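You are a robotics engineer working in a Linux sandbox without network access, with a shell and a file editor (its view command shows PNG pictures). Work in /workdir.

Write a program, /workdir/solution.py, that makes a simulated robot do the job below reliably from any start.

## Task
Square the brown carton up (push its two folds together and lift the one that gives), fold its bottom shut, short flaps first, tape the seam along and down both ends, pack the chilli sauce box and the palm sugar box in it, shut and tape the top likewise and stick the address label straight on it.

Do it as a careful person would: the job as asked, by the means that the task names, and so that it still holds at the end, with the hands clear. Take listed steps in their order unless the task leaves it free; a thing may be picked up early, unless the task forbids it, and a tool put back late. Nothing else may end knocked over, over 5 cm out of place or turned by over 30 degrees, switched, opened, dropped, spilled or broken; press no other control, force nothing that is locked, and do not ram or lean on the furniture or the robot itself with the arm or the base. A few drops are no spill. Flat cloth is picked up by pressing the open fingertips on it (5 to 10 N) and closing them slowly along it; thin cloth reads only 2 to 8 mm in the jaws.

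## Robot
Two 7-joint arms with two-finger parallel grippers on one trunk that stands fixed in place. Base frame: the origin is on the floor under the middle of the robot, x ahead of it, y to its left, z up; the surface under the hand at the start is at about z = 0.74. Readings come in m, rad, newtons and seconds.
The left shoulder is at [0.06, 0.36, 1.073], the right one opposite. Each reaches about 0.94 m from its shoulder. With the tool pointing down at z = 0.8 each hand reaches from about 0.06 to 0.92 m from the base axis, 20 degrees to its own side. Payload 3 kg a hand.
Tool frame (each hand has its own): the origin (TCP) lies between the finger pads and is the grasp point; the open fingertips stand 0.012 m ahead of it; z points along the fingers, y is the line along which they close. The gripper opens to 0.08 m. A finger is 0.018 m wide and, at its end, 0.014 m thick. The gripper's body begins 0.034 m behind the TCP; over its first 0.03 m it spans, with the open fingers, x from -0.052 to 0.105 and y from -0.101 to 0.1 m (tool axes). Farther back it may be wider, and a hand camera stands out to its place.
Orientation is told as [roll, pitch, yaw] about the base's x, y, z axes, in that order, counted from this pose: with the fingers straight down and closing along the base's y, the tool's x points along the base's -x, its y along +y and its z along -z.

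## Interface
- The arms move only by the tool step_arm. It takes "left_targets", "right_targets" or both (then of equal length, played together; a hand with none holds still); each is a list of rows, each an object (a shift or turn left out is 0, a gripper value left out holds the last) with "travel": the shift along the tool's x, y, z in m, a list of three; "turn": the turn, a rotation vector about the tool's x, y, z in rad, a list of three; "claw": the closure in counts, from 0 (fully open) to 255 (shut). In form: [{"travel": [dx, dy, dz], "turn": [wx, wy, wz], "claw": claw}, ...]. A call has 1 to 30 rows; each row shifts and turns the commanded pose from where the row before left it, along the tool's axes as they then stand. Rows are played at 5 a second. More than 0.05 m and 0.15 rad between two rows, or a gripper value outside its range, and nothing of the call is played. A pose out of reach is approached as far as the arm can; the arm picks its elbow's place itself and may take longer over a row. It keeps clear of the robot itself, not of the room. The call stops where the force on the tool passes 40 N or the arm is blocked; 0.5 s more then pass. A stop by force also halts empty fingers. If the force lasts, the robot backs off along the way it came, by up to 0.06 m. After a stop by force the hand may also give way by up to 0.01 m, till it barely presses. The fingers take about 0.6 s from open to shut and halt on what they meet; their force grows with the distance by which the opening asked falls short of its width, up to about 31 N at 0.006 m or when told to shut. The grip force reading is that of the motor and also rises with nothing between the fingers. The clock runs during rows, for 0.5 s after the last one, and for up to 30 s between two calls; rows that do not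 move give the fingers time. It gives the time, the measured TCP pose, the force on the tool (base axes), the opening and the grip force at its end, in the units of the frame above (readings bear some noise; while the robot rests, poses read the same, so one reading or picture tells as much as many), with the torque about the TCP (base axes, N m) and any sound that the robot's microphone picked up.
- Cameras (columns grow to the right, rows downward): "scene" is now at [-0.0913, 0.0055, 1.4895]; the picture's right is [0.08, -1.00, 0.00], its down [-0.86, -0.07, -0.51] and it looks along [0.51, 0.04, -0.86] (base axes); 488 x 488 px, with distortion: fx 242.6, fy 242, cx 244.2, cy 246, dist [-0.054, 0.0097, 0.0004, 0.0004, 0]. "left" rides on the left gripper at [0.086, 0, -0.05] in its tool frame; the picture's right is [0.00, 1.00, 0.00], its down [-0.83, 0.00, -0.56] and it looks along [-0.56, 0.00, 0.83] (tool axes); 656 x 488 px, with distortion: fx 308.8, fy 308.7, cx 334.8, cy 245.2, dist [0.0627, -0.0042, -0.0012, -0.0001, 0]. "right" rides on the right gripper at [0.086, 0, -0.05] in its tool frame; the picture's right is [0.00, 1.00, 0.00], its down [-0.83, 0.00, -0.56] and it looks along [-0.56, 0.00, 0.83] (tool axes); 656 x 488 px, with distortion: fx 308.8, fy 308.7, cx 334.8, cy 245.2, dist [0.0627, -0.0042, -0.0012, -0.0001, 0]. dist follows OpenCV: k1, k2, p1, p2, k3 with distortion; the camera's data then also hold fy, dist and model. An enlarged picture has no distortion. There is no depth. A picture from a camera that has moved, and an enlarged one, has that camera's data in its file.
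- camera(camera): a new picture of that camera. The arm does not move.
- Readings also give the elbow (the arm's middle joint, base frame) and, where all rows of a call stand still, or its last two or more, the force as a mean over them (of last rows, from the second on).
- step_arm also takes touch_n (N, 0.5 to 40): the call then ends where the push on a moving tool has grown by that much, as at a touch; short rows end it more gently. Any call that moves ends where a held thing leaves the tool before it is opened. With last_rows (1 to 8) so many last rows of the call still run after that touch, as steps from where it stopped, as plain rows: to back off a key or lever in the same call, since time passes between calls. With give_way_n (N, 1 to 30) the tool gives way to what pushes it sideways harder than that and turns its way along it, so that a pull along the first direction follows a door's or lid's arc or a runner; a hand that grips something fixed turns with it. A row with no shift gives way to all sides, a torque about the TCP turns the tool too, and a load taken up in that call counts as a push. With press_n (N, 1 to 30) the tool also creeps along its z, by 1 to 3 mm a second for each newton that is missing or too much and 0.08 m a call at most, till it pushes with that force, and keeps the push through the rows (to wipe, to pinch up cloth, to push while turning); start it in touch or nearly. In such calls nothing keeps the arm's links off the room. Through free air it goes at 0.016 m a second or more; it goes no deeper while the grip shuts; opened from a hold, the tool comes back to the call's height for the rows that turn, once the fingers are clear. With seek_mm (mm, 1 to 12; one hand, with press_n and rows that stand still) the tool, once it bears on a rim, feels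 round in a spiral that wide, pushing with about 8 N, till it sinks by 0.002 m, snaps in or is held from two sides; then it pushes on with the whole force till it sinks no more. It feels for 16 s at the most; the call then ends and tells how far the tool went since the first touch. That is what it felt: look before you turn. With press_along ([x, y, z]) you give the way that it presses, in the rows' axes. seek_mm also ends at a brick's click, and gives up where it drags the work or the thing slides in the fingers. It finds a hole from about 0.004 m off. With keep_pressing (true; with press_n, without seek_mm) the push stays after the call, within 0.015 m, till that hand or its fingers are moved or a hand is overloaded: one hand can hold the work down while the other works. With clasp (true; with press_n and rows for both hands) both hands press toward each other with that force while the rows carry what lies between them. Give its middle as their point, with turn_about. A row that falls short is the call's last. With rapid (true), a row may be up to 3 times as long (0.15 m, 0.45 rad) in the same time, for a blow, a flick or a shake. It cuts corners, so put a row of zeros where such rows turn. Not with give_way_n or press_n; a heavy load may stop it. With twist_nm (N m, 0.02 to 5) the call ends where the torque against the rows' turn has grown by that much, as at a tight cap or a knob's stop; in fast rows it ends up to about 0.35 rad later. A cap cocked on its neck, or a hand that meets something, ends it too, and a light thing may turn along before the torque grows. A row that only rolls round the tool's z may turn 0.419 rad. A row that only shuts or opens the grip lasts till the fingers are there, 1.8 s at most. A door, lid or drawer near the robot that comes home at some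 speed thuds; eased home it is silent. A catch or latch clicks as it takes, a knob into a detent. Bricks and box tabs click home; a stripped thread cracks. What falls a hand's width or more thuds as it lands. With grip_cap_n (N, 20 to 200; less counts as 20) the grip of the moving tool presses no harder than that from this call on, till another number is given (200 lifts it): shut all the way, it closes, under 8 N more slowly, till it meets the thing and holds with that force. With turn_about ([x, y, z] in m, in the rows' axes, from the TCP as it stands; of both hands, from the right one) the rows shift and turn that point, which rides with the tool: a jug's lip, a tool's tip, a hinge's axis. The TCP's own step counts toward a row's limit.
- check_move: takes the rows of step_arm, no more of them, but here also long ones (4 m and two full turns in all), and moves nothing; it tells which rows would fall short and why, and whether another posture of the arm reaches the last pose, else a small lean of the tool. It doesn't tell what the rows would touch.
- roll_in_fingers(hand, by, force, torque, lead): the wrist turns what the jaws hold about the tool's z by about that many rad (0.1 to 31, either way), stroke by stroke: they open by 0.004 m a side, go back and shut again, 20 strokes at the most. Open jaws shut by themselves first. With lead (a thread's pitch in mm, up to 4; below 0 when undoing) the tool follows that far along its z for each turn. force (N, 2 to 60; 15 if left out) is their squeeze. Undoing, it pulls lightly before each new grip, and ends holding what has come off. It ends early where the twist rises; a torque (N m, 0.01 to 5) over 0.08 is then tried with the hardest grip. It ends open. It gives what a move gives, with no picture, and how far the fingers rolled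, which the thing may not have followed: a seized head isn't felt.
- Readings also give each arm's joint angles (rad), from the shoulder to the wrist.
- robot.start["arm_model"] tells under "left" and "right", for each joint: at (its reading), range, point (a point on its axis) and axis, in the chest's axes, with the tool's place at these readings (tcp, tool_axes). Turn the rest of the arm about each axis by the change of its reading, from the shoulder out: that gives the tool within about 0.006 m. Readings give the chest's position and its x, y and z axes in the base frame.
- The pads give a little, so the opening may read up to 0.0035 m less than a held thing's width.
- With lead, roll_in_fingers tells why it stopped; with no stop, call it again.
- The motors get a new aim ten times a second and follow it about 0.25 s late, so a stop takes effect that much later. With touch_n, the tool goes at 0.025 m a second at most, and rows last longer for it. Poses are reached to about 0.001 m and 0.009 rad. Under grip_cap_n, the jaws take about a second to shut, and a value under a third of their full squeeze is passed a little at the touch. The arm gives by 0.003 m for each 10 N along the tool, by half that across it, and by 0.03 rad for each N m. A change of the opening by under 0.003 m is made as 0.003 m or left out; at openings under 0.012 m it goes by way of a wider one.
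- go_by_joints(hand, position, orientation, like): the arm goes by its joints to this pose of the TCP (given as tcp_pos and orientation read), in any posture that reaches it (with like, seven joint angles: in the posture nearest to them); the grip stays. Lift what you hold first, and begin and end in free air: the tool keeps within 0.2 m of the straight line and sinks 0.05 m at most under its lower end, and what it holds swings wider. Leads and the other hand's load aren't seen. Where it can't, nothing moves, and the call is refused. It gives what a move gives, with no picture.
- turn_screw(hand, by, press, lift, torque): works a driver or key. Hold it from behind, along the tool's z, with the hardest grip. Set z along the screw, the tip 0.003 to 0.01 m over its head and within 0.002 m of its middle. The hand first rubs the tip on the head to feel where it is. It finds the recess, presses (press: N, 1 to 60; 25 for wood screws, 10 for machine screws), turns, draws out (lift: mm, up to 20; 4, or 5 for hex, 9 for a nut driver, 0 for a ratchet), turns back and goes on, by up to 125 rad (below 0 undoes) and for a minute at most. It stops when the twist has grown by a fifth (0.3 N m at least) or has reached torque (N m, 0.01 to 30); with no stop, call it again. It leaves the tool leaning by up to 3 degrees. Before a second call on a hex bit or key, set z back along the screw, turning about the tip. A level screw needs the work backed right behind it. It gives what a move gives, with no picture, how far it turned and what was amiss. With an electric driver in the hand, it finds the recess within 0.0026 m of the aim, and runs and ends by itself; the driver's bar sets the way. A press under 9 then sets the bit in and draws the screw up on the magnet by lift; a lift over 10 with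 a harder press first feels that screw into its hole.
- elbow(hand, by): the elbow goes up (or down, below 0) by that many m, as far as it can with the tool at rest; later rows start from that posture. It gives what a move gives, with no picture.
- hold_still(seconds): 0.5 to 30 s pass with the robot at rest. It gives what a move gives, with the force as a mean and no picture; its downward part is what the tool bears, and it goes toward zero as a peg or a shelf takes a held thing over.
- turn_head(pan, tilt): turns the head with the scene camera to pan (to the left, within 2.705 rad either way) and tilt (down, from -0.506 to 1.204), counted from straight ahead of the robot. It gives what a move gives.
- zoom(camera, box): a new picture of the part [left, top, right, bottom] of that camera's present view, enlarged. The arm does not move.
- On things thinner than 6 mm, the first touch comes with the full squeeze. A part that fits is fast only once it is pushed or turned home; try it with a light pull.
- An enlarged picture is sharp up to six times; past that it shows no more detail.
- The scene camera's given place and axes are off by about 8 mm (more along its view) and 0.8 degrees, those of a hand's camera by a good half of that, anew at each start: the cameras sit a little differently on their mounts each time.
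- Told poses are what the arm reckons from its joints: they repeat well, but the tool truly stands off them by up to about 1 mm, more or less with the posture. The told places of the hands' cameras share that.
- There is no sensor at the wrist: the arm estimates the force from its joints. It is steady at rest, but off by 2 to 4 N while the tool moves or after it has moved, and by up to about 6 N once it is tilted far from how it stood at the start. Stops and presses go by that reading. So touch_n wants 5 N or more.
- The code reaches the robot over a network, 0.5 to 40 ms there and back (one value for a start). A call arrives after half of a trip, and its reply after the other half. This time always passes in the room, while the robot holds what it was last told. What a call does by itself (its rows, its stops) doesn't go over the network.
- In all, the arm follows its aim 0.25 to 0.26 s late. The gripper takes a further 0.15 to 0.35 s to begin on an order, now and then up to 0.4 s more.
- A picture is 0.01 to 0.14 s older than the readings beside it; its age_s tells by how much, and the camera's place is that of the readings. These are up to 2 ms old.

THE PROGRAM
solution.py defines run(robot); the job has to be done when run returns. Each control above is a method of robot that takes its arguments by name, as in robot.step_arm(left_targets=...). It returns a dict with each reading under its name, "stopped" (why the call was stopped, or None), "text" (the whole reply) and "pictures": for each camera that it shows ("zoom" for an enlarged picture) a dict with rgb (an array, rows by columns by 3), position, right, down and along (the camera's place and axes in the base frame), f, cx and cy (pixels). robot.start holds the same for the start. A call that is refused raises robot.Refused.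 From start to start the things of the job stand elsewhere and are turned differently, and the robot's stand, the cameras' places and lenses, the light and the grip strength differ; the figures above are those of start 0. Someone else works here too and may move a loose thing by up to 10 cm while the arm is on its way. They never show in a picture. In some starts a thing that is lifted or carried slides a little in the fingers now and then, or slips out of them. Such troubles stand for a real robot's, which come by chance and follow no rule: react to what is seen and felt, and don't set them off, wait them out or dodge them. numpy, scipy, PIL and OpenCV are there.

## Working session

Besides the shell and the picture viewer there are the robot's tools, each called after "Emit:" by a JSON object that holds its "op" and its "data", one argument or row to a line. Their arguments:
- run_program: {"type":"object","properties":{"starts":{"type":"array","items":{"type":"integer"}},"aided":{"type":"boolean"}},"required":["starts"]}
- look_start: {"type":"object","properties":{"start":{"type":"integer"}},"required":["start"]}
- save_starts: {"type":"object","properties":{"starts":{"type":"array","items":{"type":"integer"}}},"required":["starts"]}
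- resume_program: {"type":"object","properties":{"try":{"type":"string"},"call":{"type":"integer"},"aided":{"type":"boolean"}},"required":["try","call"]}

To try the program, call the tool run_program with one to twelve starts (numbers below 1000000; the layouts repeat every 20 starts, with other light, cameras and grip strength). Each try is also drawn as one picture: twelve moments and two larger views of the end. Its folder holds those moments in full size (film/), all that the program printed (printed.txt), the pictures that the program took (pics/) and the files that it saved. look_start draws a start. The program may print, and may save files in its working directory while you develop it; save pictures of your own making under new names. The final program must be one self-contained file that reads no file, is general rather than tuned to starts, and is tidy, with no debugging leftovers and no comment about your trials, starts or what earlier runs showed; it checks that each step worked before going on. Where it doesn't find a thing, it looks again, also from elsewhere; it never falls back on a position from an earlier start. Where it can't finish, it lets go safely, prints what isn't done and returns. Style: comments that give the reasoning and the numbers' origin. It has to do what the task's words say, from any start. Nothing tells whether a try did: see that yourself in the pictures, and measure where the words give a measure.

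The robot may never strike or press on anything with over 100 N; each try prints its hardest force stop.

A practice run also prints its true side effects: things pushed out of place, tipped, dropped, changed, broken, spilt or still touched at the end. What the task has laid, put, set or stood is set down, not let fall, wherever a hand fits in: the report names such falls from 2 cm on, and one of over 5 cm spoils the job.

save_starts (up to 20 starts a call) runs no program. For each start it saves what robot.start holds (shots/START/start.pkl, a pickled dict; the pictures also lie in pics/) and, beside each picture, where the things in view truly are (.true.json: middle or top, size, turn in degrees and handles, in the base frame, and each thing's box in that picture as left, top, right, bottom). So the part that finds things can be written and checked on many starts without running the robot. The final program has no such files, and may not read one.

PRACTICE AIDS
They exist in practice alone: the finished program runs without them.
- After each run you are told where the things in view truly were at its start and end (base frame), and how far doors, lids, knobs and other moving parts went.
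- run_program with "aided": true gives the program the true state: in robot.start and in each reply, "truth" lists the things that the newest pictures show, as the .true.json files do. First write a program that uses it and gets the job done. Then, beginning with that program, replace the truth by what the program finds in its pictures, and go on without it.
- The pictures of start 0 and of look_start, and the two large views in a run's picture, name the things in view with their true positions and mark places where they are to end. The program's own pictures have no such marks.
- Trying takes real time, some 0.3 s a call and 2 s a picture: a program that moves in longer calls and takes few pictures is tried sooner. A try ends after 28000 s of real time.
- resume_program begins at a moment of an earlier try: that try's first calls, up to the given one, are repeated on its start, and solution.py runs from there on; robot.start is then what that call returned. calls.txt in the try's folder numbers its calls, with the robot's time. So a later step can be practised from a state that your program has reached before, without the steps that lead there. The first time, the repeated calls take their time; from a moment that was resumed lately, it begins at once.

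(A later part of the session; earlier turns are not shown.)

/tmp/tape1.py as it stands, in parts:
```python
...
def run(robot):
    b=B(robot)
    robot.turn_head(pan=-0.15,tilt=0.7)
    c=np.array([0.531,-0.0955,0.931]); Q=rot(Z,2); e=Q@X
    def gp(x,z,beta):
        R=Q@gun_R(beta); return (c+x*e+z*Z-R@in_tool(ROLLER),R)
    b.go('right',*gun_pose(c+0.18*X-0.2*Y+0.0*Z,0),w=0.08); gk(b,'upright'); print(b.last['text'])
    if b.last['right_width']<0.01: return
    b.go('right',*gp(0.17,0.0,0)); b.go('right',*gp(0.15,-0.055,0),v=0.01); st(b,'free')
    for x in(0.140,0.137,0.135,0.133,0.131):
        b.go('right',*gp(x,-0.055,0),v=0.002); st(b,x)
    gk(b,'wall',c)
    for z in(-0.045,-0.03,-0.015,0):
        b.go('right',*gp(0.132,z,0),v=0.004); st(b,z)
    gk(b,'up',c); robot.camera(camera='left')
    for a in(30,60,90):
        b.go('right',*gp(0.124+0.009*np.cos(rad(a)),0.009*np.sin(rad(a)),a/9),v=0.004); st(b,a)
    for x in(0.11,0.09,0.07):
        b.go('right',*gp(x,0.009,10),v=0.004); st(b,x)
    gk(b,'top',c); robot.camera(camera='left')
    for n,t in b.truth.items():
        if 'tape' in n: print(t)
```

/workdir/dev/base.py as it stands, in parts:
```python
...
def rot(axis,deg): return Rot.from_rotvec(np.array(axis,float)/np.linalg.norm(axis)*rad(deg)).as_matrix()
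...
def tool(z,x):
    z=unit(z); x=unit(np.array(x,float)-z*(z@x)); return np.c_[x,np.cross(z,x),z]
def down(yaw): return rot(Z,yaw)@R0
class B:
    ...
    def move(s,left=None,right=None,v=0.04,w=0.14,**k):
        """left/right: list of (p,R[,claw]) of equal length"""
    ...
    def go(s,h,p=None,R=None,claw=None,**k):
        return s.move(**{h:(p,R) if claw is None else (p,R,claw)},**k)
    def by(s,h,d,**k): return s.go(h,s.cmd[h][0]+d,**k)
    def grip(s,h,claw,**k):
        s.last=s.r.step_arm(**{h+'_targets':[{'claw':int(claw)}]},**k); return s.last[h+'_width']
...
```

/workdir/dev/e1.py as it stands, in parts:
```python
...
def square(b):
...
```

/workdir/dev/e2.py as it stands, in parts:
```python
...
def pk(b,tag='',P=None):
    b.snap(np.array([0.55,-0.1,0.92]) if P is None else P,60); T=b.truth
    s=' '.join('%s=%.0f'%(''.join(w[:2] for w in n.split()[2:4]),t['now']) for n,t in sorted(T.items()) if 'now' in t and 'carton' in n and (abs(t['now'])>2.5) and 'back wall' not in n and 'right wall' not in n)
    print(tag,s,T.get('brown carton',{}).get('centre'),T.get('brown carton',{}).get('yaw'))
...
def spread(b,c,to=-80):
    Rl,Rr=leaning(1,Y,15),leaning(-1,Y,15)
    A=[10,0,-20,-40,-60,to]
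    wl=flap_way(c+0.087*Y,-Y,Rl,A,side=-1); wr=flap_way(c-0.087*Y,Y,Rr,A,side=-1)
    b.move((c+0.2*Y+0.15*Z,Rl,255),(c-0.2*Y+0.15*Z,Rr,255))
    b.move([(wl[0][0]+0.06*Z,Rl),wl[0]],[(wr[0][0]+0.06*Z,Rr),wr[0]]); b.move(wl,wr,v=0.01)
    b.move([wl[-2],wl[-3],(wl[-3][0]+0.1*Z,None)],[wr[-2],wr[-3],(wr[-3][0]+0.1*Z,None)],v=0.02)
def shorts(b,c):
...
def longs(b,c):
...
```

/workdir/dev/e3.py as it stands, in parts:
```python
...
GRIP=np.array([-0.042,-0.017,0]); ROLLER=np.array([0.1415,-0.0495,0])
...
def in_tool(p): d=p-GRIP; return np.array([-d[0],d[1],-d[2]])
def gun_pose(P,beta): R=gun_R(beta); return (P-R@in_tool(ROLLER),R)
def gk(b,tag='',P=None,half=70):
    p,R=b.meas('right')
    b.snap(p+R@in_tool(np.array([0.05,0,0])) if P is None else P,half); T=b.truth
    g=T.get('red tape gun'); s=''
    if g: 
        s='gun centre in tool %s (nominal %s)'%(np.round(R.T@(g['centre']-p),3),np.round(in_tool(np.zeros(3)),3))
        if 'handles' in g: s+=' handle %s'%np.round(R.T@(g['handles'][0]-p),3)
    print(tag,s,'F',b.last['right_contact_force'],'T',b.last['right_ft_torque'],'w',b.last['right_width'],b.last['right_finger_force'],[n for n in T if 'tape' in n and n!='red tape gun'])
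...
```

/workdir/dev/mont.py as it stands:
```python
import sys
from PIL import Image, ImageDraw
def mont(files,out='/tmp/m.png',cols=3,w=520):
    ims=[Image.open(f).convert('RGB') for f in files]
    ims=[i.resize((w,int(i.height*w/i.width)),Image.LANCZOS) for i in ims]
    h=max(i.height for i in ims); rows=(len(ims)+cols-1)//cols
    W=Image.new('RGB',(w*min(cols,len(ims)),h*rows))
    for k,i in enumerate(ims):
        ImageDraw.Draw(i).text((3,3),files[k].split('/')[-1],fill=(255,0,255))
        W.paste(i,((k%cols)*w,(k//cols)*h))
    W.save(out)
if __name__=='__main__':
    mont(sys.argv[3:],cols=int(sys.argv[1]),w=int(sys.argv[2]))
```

Emit:
{"op": "run_program", "data": {
  "starts": [1,2,3,4,5,6],
  "aided": true
}}

```text
start 1: the program ran to its end; ended at 146 s after 72 calls; force stops 2, the hardest at 40 N; side effects: kit tape gun is still touched; picture: runs/029_start1/film.png
truly, at the start (base frame, m): brown carton middle [0.568, -0.043, 0.742], turned -82.0 degrees; chilli sauce box middle [0.486, 0.154, 0.775], turned 1.0 degrees; brown carton inside top [0.524, -0.049, 0.828], turned -82.0 degrees; palm sugar box middle [0.529, 0.325, 0.765], turned 56.0 degrees; address label middle [0.673, 0.227, 0.815], turned -98.0 degrees; brown carton back bottom flap middle [0.499, -0.224, 0.752], turned to 0.0 degrees (shut 90.0, open 0.0); brown carton back wall middle [0.592, -0.211, 0.752], turned to 178.0 degrees (shut 90.0, open 0.0); brown carton back top flap middle [0.685, -0.198, 0.752], turned to 0.0 degrees (shut 90.0, open 0.0); brown carton front bottom flap middle [0.476, -0.056, 0.742], turned to 0.0 degrees (shut 90.0, open 0.0); brown carton left bottom flap middle [0.474, -0.02, 0.749], turned to 0.0 degrees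 (shut 90.0, open 0.0); brown carton left wall middle [0.564, -0.008, 0.749], turned to 2.0 degrees (shut 90.0, open 0.0); brown carton front top flap middle [0.661, -0.029, 0.742], turned to 0.0 degrees (shut 90.0, open 0.0); brown carton left top flap middle [0.653, 0.005, 0.749], turned to 0.0 degrees (shut 90.0, open 0.0); label feeder middle [0.699, 0.223, 0.777], turned -98.0 degrees; leaflet middle [0.899, -0.094, 0.873], turned -103.0 degrees; red tape gun middle [0.695, -0.485, 0.769], turned 22.0 degrees
truly, at the end (base frame, m): brown carton middle [0.568, -0.043, 0.742], turned -82.0 degrees; chilli sauce box middle [0.486, 0.154, 0.775], turned 1.0 degrees; brown carton inside top [0.524, -0.049, 0.828], turned -82.0 degrees; palm sugar box middle [0.529, 0.325, 0.765], turned 56.0 degrees; address label middle [0.673, 0.227, 0.815], turned -98.0 degrees; red tape gun middle [0.7, -0.542, 0.769], turned 31.0 degrees; brown carton right wall middle [0.597, -0.246, 0.745], turned to 2.0 degrees (shut 90.0, open 0.0); brown carton right top flap middle [0.686, -0.233, 0.745], turned to -0.0 degrees (shut 90.0, open 0.0); brown carton back wall middle [0.592, -0.211, 0.752], turned to 178.0 degrees (shut 90.0, open 0.0); brown carton back bottom flap middle [0.499, -0.224, 0.752], turned to 0.0 degrees (shut 90.0, open 0.0); brown carton back top flap middle [0.685, -0.198, 0.752], turned to 0.0 degrees (shut 90.0, open 0.0); label feeder middle [0.699, 0.223, 0.777], turned -98.0 degrees
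truly, parts that move: brown carton back bottom flap turns from 90 (shut) to 0 (open) degrees: 0 at the start, 0 to 0 on the way, 0 at the end; brown carton back wall turns from 90 (shut) to 0 (open) degrees: 178 at the start, 178 to 178 on the way, 178 at the end; brown carton back top flap turns from 90 (shut) to 0 (open) degrees: 0 at the start, 0 to 0 on the way, 0 at the end; brown carton front bottom flap turns from 90 (shut) to 0 (open) degrees: 0 at the start, 0 to 0 on the way, 0 at the end; brown carton left bottom flap turns from 90 (shut) to 0 (open) degrees: 0 at the start, 0 to 0 on the way, 0 at the end; brown carton left wall turns from 90 (shut) to 0 (open) degrees: 2 at the start, 2 to 2 on the way, 2 at the end; brown carton front top flap turns from 90 (shut) to 0 (open) degrees: 0 at the start, 0 to 0 on the way, 0 at the end; brown carton left top flap turns from 90 (shut) to 0 (open) degrees: 0 at the start, 0 to 0 on the way, 0 at the end
STOP stopped in row 24 (right hand): the held thing left the tool; the commanded pose is now the measured one
dz 0 LOST t 22 w 0.0 24.3 [-45,17,1]/0 [-45,17,1]/0 [-45,17,0]/0 [-35,4,32]/0
OFF right [-0.0649 -0.0002  0.0623] 0.003 ['stopped in row 17 (right hand): the held thing left the tool; the commanded pose is now the measured one']
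STOP stopped in row 17 (right hand): the held thing left the tool; the commanded pose is now the measured one
dz -0.014 LOST t 9 w 0.0 23.5 [-46,17,-12]/0 [-61,-21,78]/0
dz 0 ok t 43 w 0.0218 34.3 [-43,17,0]/0 [-43,17,1]/0 [-44,17,0]/0 [-43,17,1]/1 [-44,17,1]/1 [-43,18,1]/1 [-44,17,0]/1 [-42,17,1]/1
OFF right [ 0.0023 -0.0024  0.0128] 0.014 ['stops so far: 2, the hardest at 40 N\nstopped in row 24 (right hand): the force on the tool passed its limit at 40 N (the readings are from after the stop); the commanded pose is now the measured one']
STOP stopped in row 24 (right hand): the force on the tool passed its limit at 40 N (the readings are from after the stop); the commanded pose is now the measured one
dz -0.014 LOST t 16 w 0.0239 0.1 [-59,10,29]/0 [-71,-4,23]/6 [-75,-5,30]/1

start 2: the program ran to its end; ended at 230 s after 105 calls; force stops 2, the hardest at 40 N; side effects: kit tape gun is still touched; picture: runs/029_start2/film.png
truly, at the start (base frame, m): brown carton middle [0.577, -0.103, 0.742], turned -88.0 degrees; chilli sauce box middle [0.614, 0.185, 0.775], turned -94.0 degrees; brown carton inside top [0.533, -0.105, 0.828], turned -88.0 degrees; palm sugar box middle [0.521, 0.249, 0.765], turned -85.0 degrees; address label middle [0.79, 0.13, 0.815], turned -110.0 degrees; brown carton front bottom flap middle [0.484, -0.106, 0.742], turned to 0.0 degrees (shut 90.0, open 0.0); brown carton left bottom flap middle [0.486, -0.071, 0.749], turned to 0.0 degrees (shut 90.0, open 0.0); brown carton left wall middle [0.576, -0.068, 0.749], turned to 2.0 degrees (shut 90.0, open 0.0); brown carton back bottom flap middle [0.49, -0.276, 0.752], turned to 0.0 degrees (shut 90.0, open 0.0); brown carton back wall middle [0.583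, -0.273, 0.752], turned to 178.0 degrees (shut 90.0, open 0.0); brown carton left top flap middle [0.666, -0.065, 0.749], turned to 0.0 degrees (shut 90.0, open 0.0); brown carton front top flap middle [0.671, -0.1, 0.742], turned to 0.0 degrees (shut 90.0, open 0.0); brown carton back top flap middle [0.677, -0.27, 0.752], turned to 0.0 degrees (shut 90.0, open 0.0); label feeder middle [0.815, 0.122, 0.777], turned -110.0 degrees
truly, at the end (base frame, m): brown carton middle [0.577, -0.103, 0.742], turned -88.0 degrees; chilli sauce box middle [0.614, 0.185, 0.775], turned -94.0 degrees; brown carton inside top [0.533, -0.105, 0.828], turned -88.0 degrees; palm sugar box middle [0.521, 0.249, 0.765], turned -85.0 degrees; address label middle [0.79, 0.13, 0.815], turned -110.0 degrees; red tape gun middle [0.681, -0.525, 0.769], turned 17.0 degrees; brown carton right top flap middle [0.674, -0.305, 0.745], turned to -0.0 degrees (shut 90.0, open 0.0); brown carton back top flap middle [0.677, -0.27, 0.752], turned to 0.0 degrees (shut 90.0, open 0.0); brown carton back wall middle [0.583, -0.273, 0.752], turned to 178.0 degrees (shut 90.0, open 0.0); brown carton back bottom flap middle [0.49, -0.276, 0.752], turned to 0.0 degrees (shut 90.0, open 0.0); label feeder middle [0.815, 0.122, 0.777], turned -110.0 degrees; brown carton front top flap middle [0.671, -0.1, 0.742], turned to 0.0 degrees (shut 90.0, open 0.0)
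truly, parts that move: brown carton front bottom flap turns from 90 (shut) to 0 (open) degrees: 0 at the start, 0 to 0 on the way, 0 at the end; brown carton left bottom flap turns from 90 (shut) to 0 (open) degrees: 0 at the start, 0 to 0 on the way, 0 at the end; brown carton left wall turns from 90 (shut) to 0 (open) degrees: 2 at the start, 2 to 2 on the way, 2 at the end; brown carton back bottom flap turns from 90 (shut) to 0 (open) degrees: 0 at the start, 0 to 0 on the way, 0 at the end; brown carton back wall turns from 90 (shut) to 0 (open) degrees: 178 at the start, 178 to 178 on the way, 178 at the end; brown carton left top flap turns from 90 (shut) to 0 (open) degrees: 0 at the start, 0 to 0 on the way, 0 at the end; brown carton front top flap turns from 90 (shut) to 0 (open) degrees: 0 at the start, 0 to 0 on the way, 0 at the end; brown carton back top flap turns from 90 (shut) to 0 (open) degrees: 0 at the start, 0 to 0 on the way, 0 at the end
dz 0 ok t 43 w 0.0219 41.2 [-46,18,0]/0 [-45,18,0]/0 [-45,18,1]/0 [-45,18,0]/1 [-45,18,1]/1 [-45,18,0]/1 [-45,18,1]/1 [-45,18,1]/1
STOP stopped in row 5 (right hand): the force on the tool passed its limit at 40 N (the readings are from after the stop); the commanded pose is now the measured one
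dz -0.014 ok t 43 w 0.0219 40.9 [-46,18,-12]/0 [-46,18,-12]/0 [-46,18,-12]/0 [-46,18,-11]/1 [-46,18,-11]/1 [-46,18,-11]/1 [-46,18,-11]/1 [-46,18,-12]/1
dz 0 ok t 43 w 0.0219 40.8 [-44,18,0]/0 [-44,18,1]/0 [-44,18,1]/0 [-44,18,1]/0 [-44,19,1]/1 [-45,18,1]/1 [-44,18,1]/1 [-44,18,1]/1
STOP stopped in row 5 (right hand): the force on the tool passed its limit at 40 N (the readings are from after the stop); the commanded pose is now the measured one
dz -0.014 ok t 43 w 0.0219 40.5 [-45,18,-12]/0 [-44,18,-12]/0 [-45,18,-12]/1 [-45,18,-11]/1 [-45,18,-11]/1 [-45,18,-12]/1 [-46,18,-11]/1 [-45,18,-10]/2

start 3: the program ran to its end; ended at 234 s after 105 calls; force stops 1, the hardest at 40 N; side effects: kit tape gun is still touched; picture: runs/029_start3/film.png
truly, at the start (base frame, m): brown carton middle [0.605, -0.145, 0.742], turned -90.0 degrees; chilli sauce box middle [0.534, 0.062, 0.775], turned 26.0 degrees; brown carton inside top [0.56, -0.145, 0.828], turned -90.0 degrees; palm sugar box middle [0.547, 0.264, 0.765], turned -136.0 degrees; address label middle [0.725, 0.105, 0.815], turned -90.0 degrees; brown carton back bottom flap middle [0.511, -0.315, 0.752], turned to 0.0 degrees (shut 90.0, open 0.0); label feeder middle [0.751, 0.105, 0.777], turned -90.0 degrees; brown carton front bottom flap middle [0.511, -0.145, 0.742], turned to 0.0 degrees (shut 90.0, open 0.0); brown carton left bottom flap middle [0.515, -0.11, 0.749], turned to 0.0 degrees (shut 90.0, open 0.0); brown carton back wall middle [0.605, -0.315, 0.752], turned to 178.0 degrees (shut 90.0, open 0.0); brown carton left wall middle [0.605, -0.11, 0.749], turned to 2.0 degrees (shut 90.0, open 0.0); brown carton back top flap middle [0.699, -0.315, 0.752], turned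 to 0.0 degrees (shut 90.0, open 0.0); brown carton left top flap middle [0.695, -0.11, 0.749], turned to 0.0 degrees (shut 90.0, open 0.0); brown carton front top flap middle [0.699, -0.145, 0.742], turned to 0.0 degrees (shut 90.0, open 0.0)
truly, at the end (base frame, m): brown carton middle [0.605, -0.145, 0.742], turned -90.0 degrees; chilli sauce box middle [0.534, 0.062, 0.775], turned 26.0 degrees; brown carton inside top [0.56, -0.145, 0.828], turned -90.0 degrees; palm sugar box middle [0.547, 0.264, 0.765], turned -136.0 degrees; address label middle [0.725, 0.105, 0.815], turned -90.0 degrees; red tape gun middle [0.638, -0.57, 0.769], turned 10.0 degrees; brown carton right top flap middle [0.695, -0.35, 0.745], turned to -0.0 degrees (shut 90.0, open 0.0); brown carton back wall middle [0.605, -0.315, 0.752], turned to 178.0 degrees (shut 90.0, open 0.0); brown carton back bottom flap middle [0.511, -0.315, 0.752], turned to 0.0 degrees (shut 90.0, open 0.0); brown carton back top flap middle [0.699, -0.315, 0.752], turned to 0.0 degrees (shut 90.0, open 0.0); label feeder middle [0.751, 0.105, 0.777], turned -90.0 degrees
truly, parts that move: brown carton back bottom flap turns from 90 (shut) to 0 (open) degrees: 0 at the start, 0 to 0 on the way, 0 at the end; brown carton front bottom flap turns from 90 (shut) to 0 (open) degrees: 0 at the start, 0 to 0 on the way, 0 at the end; brown carton left bottom flap turns from 90 (shut) to 0 (open) degrees: 0 at the start, 0 to 0 on the way, 0 at the end; brown carton back wall turns from 90 (shut) to 0 (open) degrees: 178 at the start, 178 to 178 on the way, 178 at the end; brown carton left wall turns from 90 (shut) to 0 (open) degrees: 2 at the start, 2 to 2 on the way, 2 at the end; brown carton back top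 flap turns from 90 (shut) to 0 (open) degrees: 0 at the start, 0 to 0 on the way, 0 at the end; brown carton left top flap turns from 90 (shut) to 0 (open) degrees: 0 at the start, 0 to 0 on the way, 0 at the end; brown carton front top flap turns from 90 (shut) to 0 (open) degrees: 0 at the start, 0 to 0 on the way, 0 at the end
dz 0 ok t 43 w 0.0218 24.1 [-44,17,8]/9 [-46,17,9]/9 [-46,17,10]/8 [-47,17,10]/8 [-48,17,11]/7 [-50,17,12]/7 [-50,17,14]/7 [-51,17,14]/6
STOP stopped in row 5 (right hand): the force on the tool passed its limit at 40 N (the readings are from after the stop); the commanded pose is now the measured one
dz -0.014 ok t 43 w 0.0218 24.7 [-46,17,-4]/9 [-46,17,-6]/9 [-46,17,-5]/9 [-46,18,-5]/9 [-46,17,-5]/9 [-47,17,-5]/9 [-47,17,-5]/9 [-47,17,-5]/9
dz 0 ok t 43 w 0.0218 24.3 [-43,17,8]/9 [-42,17,8]/9 [-43,18,7]/9 [-43,17,8]/9 [-44,18,8]/9 [-44,17,7]/8 [-44,17,9]/8 [-44,18,9]/9
dz -0.014 ok t 43 w 0.0218 24.0 [-46,17,-5]/9 [-46,17,-6]/9 [-47,17,-6]/8 [-47,17,-5]/9 [-47,17,-6]/9 [-48,17,-5]/9 [-47,18,-5]/8 [-47,17,-6]/9

start 4: the program ran to its end; ended at 228 s after 105 calls; force stops 1, the hardest at 40 N; side effects: none; picture: runs/029_start4/film.png
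truly, at the start (base frame, m): brown carton middle [0.605, -0.145, 0.742], turned -90.0 degrees; chilli sauce box middle [0.504, 0.037, 0.775], turned -7.0 degrees; brown carton inside top [0.56, -0.145, 0.828], turned -90.0 degrees; palm sugar box middle [0.49, 0.192, 0.765], turned -154.0 degrees; address label middle [0.725, 0.105, 0.815], turned -90.0 degrees; brown carton back bottom flap middle [0.511, -0.315, 0.752], turned to 0.0 degrees (shut 90.0, open 0.0); brown carton back wall middle [0.605, -0.315, 0.752], turned to 178.0 degrees (shut 90.0, open 0.0); brown carton front bottom flap middle [0.511, -0.145, 0.742], turned to 0.0 degrees (shut 90.0, open 0.0); brown carton left bottom flap middle [0.515, -0.11, 0.749], turned to 0.0 degrees (shut 90.0, open 0.0); brown carton left wall middle [0.605, -0.11, 0.749], turned to 2.0 degrees (shut 90.0, open 0.0); brown carton back top flap middle [0.699, -0.315, 0.752], turned to 0.0 degrees (shut 90.0, open 0.0); brown carton front top flap middle [0.699, -0.145, 0.742], turned to 0.0 degrees (shut 90.0, open 0.0); brown carton left top flap middle [0.695, -0.11, 0.749], turned to 0.0 degrees (shut 90.0, open 0.0); label feeder middle [0.751, 0.105, 0.777], turned -90.0 degrees; red tape gun middle [0.624, -0.571, 0.769], turned 10.0 degrees
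truly, at the end (base frame, m): brown carton middle [0.605, -0.145, 0.742], turned -90.0 degrees; chilli sauce box middle [0.504, 0.037, 0.775], turned -7.0 degrees; brown carton inside top [0.56, -0.145, 0.828], turned -90.0 degrees; palm sugar box middle [0.49, 0.192, 0.765], turned -154.0 degrees; address label middle [0.725, 0.105, 0.815], turned -90.0 degrees; red tape gun middle [0.626, -0.573, 0.769], turned 10.0 degrees; brown carton right wall middle [0.605, -0.35, 0.745], turned to 2.0 degrees (shut 90.0, open 0.0); brown carton back wall middle [0.605, -0.315, 0.752], turned to 178.0 degrees (shut 90.0, open 0.0); brown carton back bottom flap middle [0.511, -0.315, 0.752], turned to 0.0 degrees (shut 90.0, open 0.0); brown carton back top flap middle [0.699, -0.315, 0.752], turned to 0.0 degrees (shut 90.0, open 0.0); label feeder middle [0.751, 0.105, 0.777], turned -90.0 degrees; brown carton left bottom flap middle [0.515, -0.11, 0.749], turned to 0.0 degrees (shut 90.0, open 0.0)
truly, parts that move: brown carton back bottom flap turns from 90 (shut) to 0 (open) degrees: 0 at the start, 0 to 0 on the way, 0 at the end; brown carton back wall turns from 90 (shut) to 0 (open) degrees: 178 at the start, 178 to 178 on the way, 178 at the end; brown carton front bottom flap turns from 90 (shut) to 0 (open) degrees: 0 at the start, 0 to 0 on the way, 0 at the end; brown carton left bottom flap turns from 90 (shut) to 0 (open) degrees: 0 at the start, 0 to 0 on the way, 0 at the end; brown carton left wall turns from 90 (shut) to 0 (open) degrees: 2 at the start, 2 to 2 on the way, 2 at the end; brown carton back top flap turns from 90 (shut) to 0 (open) degrees: 0 at the start, 0 to 0 on the way, 0 at the end; brown carton front top flap turns from 90 (shut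) to 0 (open) degrees: 0 at the start, 0 to 0 on the way, 0 at the end; brown carton left top flap turns from 90 (shut) to 0 (open) degrees: 0 at the start, 0 to 0 on the way, 0 at the end
dz 0 ok t 43 w 0.0218 36.2 [-43,17,0]/0 [-43,17,0]/0 [-44,17,0]/0 [-43,17,0]/1 [-43,18,0]/1 [-43,17,0]/1 [-44,17,1]/1 [-44,17,1]/1
dz -0.014 ok t 43 w 0.035 0.0 [-44,17,17]/0 [-44,18,17]/0 [-43,17,17]/0 [-43,17,17]/0 [-44,17,17]/0 [-43,17,17]/0 [-44,17,17]/0 [-44,18,17]/0
dz 0 ok t 43 w 0.0218 36.7 [-43,17,1]/0 [-42,17,1]/0 [-43,17,1]/1 [-42,17,1]/1 [-43,17,1]/1 [-42,18,2]/1 [-42,17,2]/1 [-43,17,2]/2
dz -0.014 ok t 43 w 0.0218 35.6 [-43,17,-13]/0 [-42,17,-13]/0 [-43,18,-13]/0 [-42,18,-13]/1 [-43,17,-12]/1 [-43,17,-12]/1 [-43,17,-12]/1 [-42,17,-12]/1

start 5: the program ran to its end; ended at 238 s after 105 calls; force stops 1, the hardest at 40 N; side effects: kit tape gun is still touched; picture: runs/029_start5/film.png
truly, at the start (base frame, m): brown carton middle [0.582, -0.121, 0.742], turned -85.0 degrees; chilli sauce box middle [0.558, 0.119, 0.775], turned 170.0 degrees; brown carton inside top [0.538, -0.124, 0.828], turned -85.0 degrees; palm sugar box middle [0.578, 0.225, 0.765], turned 10.0 degrees; address label middle [0.725, 0.155, 0.815], turned -90.0 degrees; brown carton back wall middle [0.596, -0.29, 0.752], turned to 178.0 degrees (shut 90.0, open 0.0); brown carton back bottom flap middle [0.502, -0.298, 0.752], turned to 0.0 degrees (shut 90.0, open 0.0); brown carton back top flap middle [0.689, -0.283, 0.752], turned to 0.0 degrees (shut 90.0, open 0.0); brown carton front bottom flap middle [0.489, -0.128, 0.742], turned to 0.0 degrees (shut 90.0, open 0.0); brown carton left wall middle [0.58, -0.086, 0.749], turned to 2.0 degrees (shut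 90.0, open 0.0); brown carton left bottom flap middle [0.49, -0.093, 0.749], turned to 0.0 degrees (shut 90.0, open 0.0); brown carton front top flap middle [0.676, -0.113, 0.742], turned to 0.0 degrees (shut 90.0, open 0.0); brown carton left top flap middle [0.669, -0.079, 0.749], turned to 0.0 degrees (shut 90.0, open 0.0); label feeder middle [0.751, 0.155, 0.777], turned -90.0 degrees; red tape gun middle [0.624, -0.521, 0.769], turned 10.0 degrees
truly, at the end (base frame, m): brown carton middle [0.582, -0.121, 0.742], turned -85.0 degrees; chilli sauce box middle [0.558, 0.119, 0.775], turned 170.0 degrees; brown carton inside top [0.538, -0.124, 0.828], turned -85.0 degrees; palm sugar box middle [0.578, 0.225, 0.765], turned 10.0 degrees; address label middle [0.725, 0.155, 0.815], turned -90.0 degrees; red tape gun middle [0.638, -0.517, 0.769], turned 9.0 degrees; brown carton right wall middle [0.599, -0.325, 0.745], turned to 2.0 degrees (shut 90.0, open 0.0); brown carton back wall middle [0.596, -0.29, 0.752], turned to 178.0 degrees (shut 90.0, open 0.0); brown carton back bottom flap middle [0.502, -0.298, 0.752], turned to 0.0 degrees (shut 90.0, open 0.0); brown carton back top flap middle [0.689, -0.283, 0.752], turned to 0.0 degrees (shut 90.0, open 0.0); label feeder middle [0.751, 0.155, 0.777], turned -90.0 degrees; brown carton front bottom flap middle [0.489, -0.128, 0.742], turned to 0.0 degrees (shut 90.0, open 0.0); brown carton front top flap middle [0.676, -0.113, 0.742], turned to 0.0 degrees (shut 90.0, open 0.0)
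truly, parts that move: brown carton back wall turns from 90 (shut) to 0 (open) degrees: 178 at the start, 178 to 178 on the way, 178 at the end; brown carton back bottom flap turns from 90 (shut) to 0 (open) degrees: 0 at the start, 0 to 0 on the way, 0 at the end; brown carton back top flap turns from 90 (shut) to 0 (open) degrees: 0 at the start, 0 to 0 on the way, 0 at the end; brown carton front bottom flap turns from 90 (shut) to 0 (open) degrees: 0 at the start, 0 to 0 on the way, 0 at the end; brown carton left wall turns from 90 (shut) to 0 (open) degrees: 2 at the start, 2 to 2 on the way, 2 at the end; brown carton left bottom flap turns from 90 (shut) to 0 (open) degrees: 0 at the start, 0 to 0 on the way, 0 at the end; brown carton front top flap turns from 90 (shut) to 0 (open) degrees: 0 at the start, 0 to 0 on the way, 0 at the end; brown carton left top flap turns from 90 (shut) to 0 (open) degrees: 0 at the start, 0 to 0 on the way, 0 at the end
dz 0 ok t 43 w 0.0219 22.0 [-45,18,9]/8 [-45,18,9]/8 [-47,18,10]/8 [-47,18,10]/8 [-48,18,11]/8 [-49,18,12]/7 [-50,18,14]/7 [-51,18,15]/6
dz -0.014 ok t 43 w 0.0219 21.9 [-49,18,-7]/6 [-49,18,-7]/6 [-49,18,-7]/6 [-49,18,-4]/9 [-50,19,-4]/8 [-50,18,-5]/9 [-50,18,-5]/8 [-50,18,-4]/8
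dz 0 ok t 44 w 0.0219 21.9 [-44,18,9]/9 [-44,18,8]/9 [-45,18,9]/9 [-45,18,9]/9 [-45,18,9]/8 [-45,18,10]/9 [-45,18,10]/8 [-46,18,11]/8
STOP stopped in row 5 (right hand): the force on the tool passed its limit at 40 N (the readings are from after the stop); the commanded pose is now the measured one
dz -0.014 ok t 43 w 0.0219 22.0 [-46,18,-5]/9 [-46,18,-5]/9 [-46,18,-5]/8 [-46,17,-5]/9 [-47,18,-6]/8 [-47,18,-5]/9 [-46,18,-5]/8 [-47,18,-5]/9

start 6: the program ran to its end; ended at 5 s after 4 calls; force stops 0; side effects: none; picture: runs/029_start6/film.png
truly, at the start (base frame, m): brown carton middle [0.711, -0.214, 0.742], turned -113.0 degrees; chilli sauce box middle [0.718, -0.005, 0.775], turned -163.0 degrees; brown carton inside top [0.67, -0.197, 0.828], turned -113.0 degrees; palm sugar box middle [0.581, 0.215, 0.765], turned 112.0 degrees; address label middle [0.756, 0.176, 0.815], turned -122.0 degrees; brown carton back bottom flap middle [0.558, -0.333, 0.752], turned to 0.0 degrees (shut 90.0, open 0.0); brown carton right bottom flap middle [0.547, -0.367, 0.745], turned to -0.0 degrees (shut 90.0, open 0.0); brown carton front bottom flap middle [0.625, -0.177, 0.742], turned to 0.0 degrees (shut 90.0, open 0.0); brown carton left bottom flap middle [0.642, -0.146, 0.749], turned to 0.0 degrees (shut 90.0, open 0.0); brown carton back wall middle [0.644, -0.37, 0.752], turned to 178.0 degrees (shut 90.0, open 0.0); brown carton left wall middle [0.725, -0.182, 0.749], turned to 2.0 degrees (shut 90.0, open 0.0); brown carton back top flap middle [0.73, -0.407, 0.752], turned to 0.0 degrees (shut 90.0, open 0.0); label feeder middle [0.778, 0.162, 0.777], turned -122.0 degrees; brown carton front top flap middle [0.797, -0.251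, 0.742], turned to 0.0 degrees (shut 90.0, open 0.0); brown carton left top flap middle [0.808, -0.218, 0.749], turned to 0.0 degrees (shut 90.0, open 0.0)
truly, at the end (base frame, m): brown carton middle [0.711, -0.214, 0.742], turned -113.0 degrees; chilli sauce box middle [0.718, -0.005, 0.775], turned -163.0 degrees; brown carton inside top [0.67, -0.197, 0.828], turned -113.0 degrees; palm sugar box middle [0.581, 0.215, 0.765], turned 112.0 degrees; address label middle [0.756, 0.176, 0.815], turned -122.0 degrees; brown carton right bottom flap middle [0.547, -0.367, 0.745], turned to -0.0 degrees (shut 90.0, open 0.0); brown carton back bottom flap middle [0.558, -0.333, 0.752], turned to 0.0 degrees (shut 90.0, open 0.0); brown carton right wall middle [0.63, -0.403, 0.745], turned to 2.0 degrees (shut 90.0, open 0.0); brown carton back wall middle [0.644, -0.37, 0.752], turned to 178.0 degrees (shut 90.0, open 0.0); label feeder middle [0.778, 0.162, 0.777], turned -122.0 degrees; brown carton right top flap middle [0.713, -0.438, 0.745], turned to -0.0 degrees (shut 90.0, open 0.0)
truly, parts that move: brown carton back bottom flap turns from 90 (shut) to 0 (open) degrees: 0 at the start, 0 to 0 on the way, 0 at the end; brown carton right bottom flap turns from 90 (shut) to 0 (open) degrees: -0 at the start, -0 to -0 on the way, -0 at the end; brown carton front bottom flap turns from 90 (shut) to 0 (open) degrees: 0 at the start, 0 to 0 on the way, 0 at the end; brown carton left bottom flap turns from 90 (shut) to 0 (open) degrees: 0 at the start, 0 to 0 on the way, 0 at the end; brown carton back wall turns from 90 (shut) to 0 (open) degrees: 178 at the start, 178 to 178 on the way, 178 at the end; brown carton left wall turns from 90 (shut) to 0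 (open) degrees: 2 at the start, 2 to 2 on the way, 2 at the end; brown carton back top flap turns from 90 (shut) to 0 (open) degrees: 0 at the start, 0 to 0 on the way, 0 at the end; brown carton front top flap turns from 90 (shut) to 0 (open) degrees: 0 at the start, 0 to 0 on the way, 0 at the end
gun None
```

```bash
cd /workdir; cat >> dev/e3.py <<'EOF'
def pivot_way(G,yaw,end):
    """lying -> upright, far end on the table until 55 deg"""
    r0=G+rot(Z,yaw)@ROLLER; out=[]
    tip=in_tool(ROLLER+np.array([0.012,0,-0.029]))
    for k in np.linspace(0,1,10)[1:]:
        pitch=90*k; R=rot(Z,yaw+(-90-yaw)*min(1,1.25*k))@rot(Y,pitch)@down(0)
        P=r0+(end-r0)*k; p=P-R@in_tool(ROLLER)
        p[2]=0.741+max(0,pitch-55)/35*0.04-(R@tip)[2]; out.append((p,R))
    return out
def take_gun2(b):
    p=G+rot(Z,GY)@GRIP; R=down(GY)
    b.go('right',np.r_[p[:2],1.0],R,64)
    b.go('right',p+0.05*Z); b.go('right',p,v=0.015)
    b.grip('right',255); gk(b,'gripped')
    ok=b.move(right=pivot_way(G,GY,np.array([0.68,-0.42,0.78])),v=0.03); gk(b,'up')
    return ok
EOF
python - <<'EOF'
s=open('/tmp/tape1.py').read()
a=s.index('def run'); 
body=s[s.index("    c=np.array([0.531"):]
body=body.replace("    b.go('right',*gun_pose(c+0.18*X-0.2*Y+0.0*Z,0),w=0.08); gk(b,'upright'); print(b.last['text'])\n    if b.last['right_width']<0.01: return\n    b.go('right',*gp(0.17,0.0,0));","    b.go('right',*gp(0.17,-0.055,0));")
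body=body.replace("c=np.array([0.531,-0.0955,0.931]); Q=rot(Z,2); e=Q@X","c,Q=where(b,0.931); e=Q@X")
new=s[:a]+'''def where(b,z):
    pk(b,'where'); T=b.truth; t=T['brown carton']; Q=rot(Z,(t['yaw']+90)%180-90)
    c=np.array(t['centre'])-0.087*Q@Y; c[2]=z; return c,Q
def run(robot):
    b=B(robot)
    square(b)
    g=0.097
    c=W+0.15*Z
    def hands(c,a,gap): 
        Q=rot(Y,a); return (c+gap*Y,Q@tool(-Y,-X)),(c-gap*Y,Q@tool(Y,-X))
    b.move(*hands(c+0.07*Z,0,g-0.004),v=0.015)
    b.move(*hands(c+0.07*Z,90,g-0.004),v=0.015,w=0.1)
    b.move(*hands(W+0.142*Z,90,g-0.004),v=0.015)
    b.move(*hands(W+0.136*Z,90,g-0.004),v=0.002)
    b.move(*hands(W+0.136*Z,90,g+0.03),v=0.005)
    b.move(*hands(W+0.3*Z,90,g+0.1))
    c,Q=where(b,0.927); spread(b,c)
    c,Q=where(b,0.927); shorts(b,c)
    c,Q=where(b,0.927); longs(b,c)
    b.by('left',-0.003*Z,v=0.002)
    robot.turn_head(pan=-0.25,tilt=0.75); b.sc=None
    if not take_gun2(b): return
'''+body
open('/tmp/m.py','w').write(new)
EOF
sed -n '/def run/,$p' runs/024_start1/solution.py;  sed -n '/def run/,$p' runs/025_start1/solution.py; cat dev/base.py dev/e1.py dev/e2.py dev/e3.py /tmp/m.py > solution.py
```

```text
def run(robot):
    b=B(robot)
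    robot.turn_head(pan=-0.1,tilt=0.8)
    c=np.array([0.542,-0.101,0.927])
    b.move((c+0.25*Y+0.15*Z,down(0),255),(c-0.25*Y+0.15*Z,down(0),255))
    spread(b,c); pk(b,'spread')
    shorts(b,c)
    b.snap(cam='right')
    A=[-50,-30,-15,0,15,30,40]
    wr=flap_way(c-0.087*Y+0.04*X,Y,leaning(-1,Y,60),A)
    b.move(right=(wr[0][0]-0.04*Y,None))
    for a,r in zip(A,wr):
        if not b.move(right=r,v=0.008): break
        if a>=0: b.show(a); pk(b)
def run(robot):
    b=B(robot)
    c=np.array([0.535,-0.100,0.927])
    longs(b,c)
```

Emit:
{"op": "run_program", "data": {
  "starts": [21],
  "aided": true
}}

```text
start 21: the program ran to its end; ended at 165 s after 117 calls; force stops 1, the hardest at 40 N; side effects: kit carton back bottom is still touched; kit carton front bottom is still touched; kit tape gun is still touched; picture: runs/030_start21/film.png
truly, at the start (base frame, m): brown carton middle [0.568, -0.043, 0.742], turned -82.0 degrees; chilli sauce box middle [0.486, 0.154, 0.775], turned 1.0 degrees; brown carton inside top [0.524, -0.049, 0.828], turned -82.0 degrees; palm sugar box middle [0.529, 0.325, 0.765], turned 56.0 degrees; address label middle [0.673, 0.227, 0.815], turned -98.0 degrees; label feeder middle [0.699, 0.223, 0.777], turned -98.0 degrees; brown carton back wall middle [0.592, -0.211, 0.752], turned to 178.0 degrees (shut 90.0, open 0.0); brown carton back top flap middle [0.685, -0.198, 0.752], turned to 0.0 degrees (shut 90.0, open 0.0); brown carton front top flap middle [0.661, -0.029, 0.742], turned to 0.0 degrees (shut 90.0, open 0.0); brown carton left wall middle [0.564, -0.008, 0.749], turned to 2.0 degrees (shut 90.0, open 0.0); brown carton left top flap middle [0.653, 0.005, 0.749], turned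 to 0.0 degrees (shut 90.0, open 0.0); brown carton back bottom flap middle [0.499, -0.224, 0.752], turned to 0.0 degrees (shut 90.0, open 0.0); leaflet middle [0.899, -0.094, 0.873], turned -103.0 degrees; brown carton front bottom flap middle [0.476, -0.056, 0.742], turned to 0.0 degrees (shut 90.0, open 0.0); brown carton left bottom flap middle [0.474, -0.02, 0.749], turned to 0.0 degrees (shut 90.0, open 0.0); jar lid middle [0.615, 0.67, 0.755], turned -90.0 degrees
truly, at the end (base frame, m): brown carton middle [0.536, -0.002, 0.876], turned -177.0 degrees; chilli sauce box middle [0.483, 0.155, 0.775], turned 2.0 degrees; brown carton inside top [0.54, -0.089, 0.921], turned -177.0 degrees; palm sugar box middle [0.529, 0.325, 0.765], turned 56.0 degrees; address label middle [0.673, 0.227, 0.815], turned -98.0 degrees; brown carton right bottom flap middle [0.458, -0.094, 0.923], turned to 90.0 degrees (shut 90.0, open 0.0); red tape gun middle [0.636, -0.084, 1.089], turned 9.0 degrees; brown carton right wall middle [0.415, -0.095, 0.876], turned to 87.7 degrees (shut 90.0, open 0.0); brown carton back bottom flap middle [0.535, -0.133, 0.927], turned to 90.3 degrees (shut 90.0, open 0.0); brown carton front bottom flap middle [0.538, -0.045, 0.927], turned to 90.3 degrees (shut 90.0, open 0.0); brown carton back wall middle [0.537, -0.176, 0.876], turned to 92.3 degrees (shut 90.0, open 0.0); brown carton left bottom flap middle [0.615, -0.084, 0.923], turned to 90.0 degrees (shut 90.0, open 0.0); brown carton right top flap middle [0.415, -0.095, 0.786], turned to 0.2 degrees (shut 90.0, open 0.0); brown carton back top flap middle [0.537, -0.176, 0.783], turned to -0.5 degrees (shut 90.0, open 0.0); brown carton front top flap middle [0.536, -0.003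, 0.783], turned to 1.6 degrees (shut 90.0, open 0.0); brown carton left wall middle [0.658, -0.084, 0.876], turned to 87.7 degrees (shut 90.0, open 0.0)
truly, parts that move: brown carton back wall turns from 90 (shut) to 0 (open) degrees: 178 at the start, 45 to 178 on the way, 92.3 at the end; brown carton back top flap turns from 90 (shut) to 0 (open) degrees: 0 at the start, -2.6 to 1.2 on the way, -0.5 at the end; brown carton front top flap turns from 90 (shut) to 0 (open) degrees: 0 at the start, 0 to 4.7 on the way, 1.6 at the end; brown carton left wall turns from 90 (shut) to 0 (open) degrees: 2 at the start, 2 to 135 on the way, 87.7 at the end; brown carton left top flap turns from 90 (shut) to 0 (open) degrees: 0 at the start, 0 to 0.1 on the way, 0.1 at the end; brown carton back bottom flap turns from 90 (shut) to 0 (open) degrees: 0 at the start, -78.7 to 90.3 on the way, 90.3 at the end; brown carton front bottom flap turns from 90 (shut) to 0 (open) degrees: 0 at the start, -78.7 to 90.3 on the way, 90.3 at the end; brown carton left bottom flap turns from 90 (shut) to 0 (open) degrees: 0 at the start, 0 to 90 on the way, 90 at the end
o far: 1, the hardest at 40 N']
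0.135 roller [ 0.6753 -0.0817  0.8751] F [ 0.7 -5.2 -5.5] T [0.32 0.55 0.03] L [ 0.7 -0.3  9.3] ['stops so far: 1, the hardest at 40 N']
0.133 roller [ 0.6738 -0.0817  0.8749] F [ 1.  -4.8 -5.3] T [ 0.34  0.63 -0.02] L [ 0.5 -0.4  9.2] ['stops so far: 1, the hardest at 40 N']
0.131 roller [ 0.6734 -0.0819  0.8747] F [ 2.8 -4.6 -5.4] T [ 0.37  0.43 -0.03] L [ 0.5 -0.4  9.3] ['stops so far: 1, the hardest at 40 N']
wall gun centre in tool [-0.042  0.017 -0.   ] (nominal [-0.042  0.017 -0.   ]) handle [ 0.052  0.    -0.002] F [2.8, -4.6, -5.4] T [0.37, 0.43, -0.03] w 0.0221 22.8 []
-0.045 roller [ 0.6733 -0.0821  0.8848] F [ 2.1 -5.3 -6.8] T [ 0.44  0.44 -0.03] L [ 0.5 -0.3  9.2] ['stops so far: 1, the hardest at 40 N']
-0.03 roller [ 0.6727 -0.0822  0.8997] F [ 1.7 -5.4 -6.1] T [0.23 0.58 0.06] L [ 0.6 -0.4  9.3] ['stops so far: 1, the hardest at 40 N']
-0.015 roller [ 0.673  -0.0821  0.9148] F [ 1.4 -4.4 -6.1] T [ 0.29  0.32 -0.18] L [ 0.6 -0.3  9.3] ['stops so far: 1, the hardest at 40 N']
0 roller [ 0.6729 -0.0821  0.9302] F [-0.4 -5.6 -5.7] T [ 0.34  0.48 -0.26] L [ 0.6 -0.4  9.3] ['stops so far: 1, the hardest at 40 N']
up gun centre in tool [-0.043  0.017  0.   ] (nominal [-0.042  0.017 -0.   ]) handle [ 0.051 -0.    -0.002] F [-0.4, -5.6, -5.7] T [0.34, 0.48, -0.26] w 0.0221 23.0 []
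30 roller [ 0.6724 -0.0812  0.9345] F [ 1.3 -5.9 -4.9] T [ 0.31  0.34 -0.15] L [ 0.7 -0.6  9.3] ['stops so far: 1, the hardest at 40 N']
60 roller [ 0.6687 -0.0815  0.9376] F [ 1.4 -4.9 -5. ] T [0.27 0.54 0.22] L [ 0.7 -0.5  9.3] ['stops so far: 1, the hardest at 40 N']
90 roller [ 0.6645 -0.0823  0.939 ] F [ 0.7 -5.2 -6.2] T [0.59 0.75 0.01] L [ 0.8 -0.5  9.2] ['stops so far: 1, the hardest at 40 N']
0.11 roller [ 0.6526 -0.0827  0.9406] F [ 3.  -4.   2.1] T [0.41 0.38 0.16] L [ 1.2 -0.8  8.3] ['stops so far: 1, the hardest at 40 N']
0.09 roller [ 0.6315 -0.0839  0.9408] F [ 2.2 -4.8  2.3] T [0.28 0.4  0.17] L [ 1.2 -0.6  8.5] ['stops so far: 1, the hardest at 40 N']
0.07 roller [ 0.6117 -0.085   0.9408] F [ 2.2 -5.   1.7] T [0.31 0.3  0.05] L [ 1.  -0.5  8.5] ['stops so far: 1, the hardest at 40 N']
top gun centre in tool [-0.042  0.017 -0.001] (nominal [-0.042  0.017 -0.   ]) handle [ 0.052  0.    -0.002] F [2.2, -5.0, 1.7] T [0.31, 0.3, 0.05] w 0.0221 22.5 []
{'name': 'red tape gun', 'centre': [0.636, -0.084, 1.089], 'size': [0.307, 0.125, 0.058], 'yaw': 9.0, 'tilt': 91, 'foot_top_z': [0.926, 1.251], 'handles': [[0.603, -0.087, 1.178]]}
```

```bash
cd /workdir; grep -n -B2 -A2 -E "STOP|OFF" runs/030_start21/printed.txt | cut -c1-250; grep -E "^(gripped|up|free|0.14|0.137)" runs/030_start21/printed.txt | cut -c1-200; ls runs/030_start21/pics/*png | tail -7; rm -f /tmp/m.png; python dev/mont.py 3 520 $(ls runs/030_start21/pics/*png | tail -6)
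```

```text
9-(52, 70) t22 l: [0.57  0.081 0.96 ] F[-0.6, 3.6, 2.8] w0.061 r: [ 0.57  -0.138  0.87 ] F[-0.9, -5.2, -2.3] w0.061
10- babofl=0 batofl=0 bawa=58 frbofl=0 frtofl=0 lebofl=0 letofl=0 lewa=122 ribofl=0 ritofl=0 riwa=122 ('brown', [0.571, 0.017, 0.85]) ('back', [0.571, -0.081, 0.993]) -90.0
11:OFF left [0.0043 0.0145 0.0042] 0.006 ['stops so far: 1, the hardest at 40 N\nstopped in row 5 (right hand): the force on the tool passed its limit at 40 N (the readings are from after the stop); the commanded pose is now the measured one']
12:OFF right [ 0.004  -0.0174 -0.0049] 0.02 ['stops so far: 1, the hardest at 40 N\nstopped in row 5 (right hand): the force on the tool passed its limit at 40 N (the readings are from after the stop); the commanded pose is now the measured one']
13:STOP stopped in row 5 (right hand): the force on the tool passed its limit at 40 N (the readings are from after the stop); the commanded pose is now the measured one
14- t30 l: [0.574 0.068 0.97 ] F[0.0, 0.4, -1.0] w0.061 r: [ 0.57  -0.198  0.89 ] F[0.9, -6.3, -1.2] w0.0799
15-right in babofl=0 batofl=0 bawa=108 frbofl=0 frtofl=-0 lebofl=0 letofl=0 lewa=72 ribofl=0 ritofl=0 riwa=72 ('brown', [0.575, 0.016, 0.857]) ('back', [0.575, -0.158, 0.858]) -90.0
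gripped gun centre in tool [-0.042  0.017 -0.001] (nominal [-0.042  0.017 -0.   ]) handle [ 0.052  0.    -0.001] F [1.1, 1.0, 1.8] T [-0.02, -0.18, 0.35] w 0.0221 22.7 []
up gun centre in tool [-0.043  0.017 -0.   ] (nominal [-0.042  0.017 -0.   ]) handle [ 0.051  0.    -0.002] F [0.3, -5.3, -4.5] T [0.19, 0.47, 0.02] w 0.0221 23.0 []
free roller [ 0.6907 -0.0813  0.8748] F [ 1.6 -5.5 -4.7] T [0.22 0.55 0.3 ] L [ 0.7 -0.5  9. ] ['stops so far: 1, the hardest at 40 N']
0.14 roller [ 0.6807 -0.0814  0.8745] F [ 0.8 -4.6 -4.9] T [0.23 0.52 0.23] L [ 0.7 -0.3  9.2] ['stops so far: 1, the hardest at 40 N']
0.137 roller [ 0.6776 -0.0812  0.8744] F [ 0.9 -5.2 -5.3] T [0.36 0.37 0.18] L [ 0.7 -0.4  9.1] ['stops so far: 1, the hardest at 40 N']
up gun centre in tool [-0.043  0.017  0.   ] (nominal [-0.042  0.017 -0.   ]) handle [ 0.051 -0.    -0.002] F [-0.4, -5.6, -5.7] T [0.34, 0.48, -0.26] w 0.0221 23.0 []
runs/030_start21/pics/096_zoom.png
runs/030_start21/pics/097_zoom.png
runs/030_start21/pics/113_zoom.png
runs/030_start21/pics/123_zoom.png
runs/030_start21/pics/124_left.png
runs/030_start21/pics/139_zoom.png
runs/030_start21/pics/140_left.png
```

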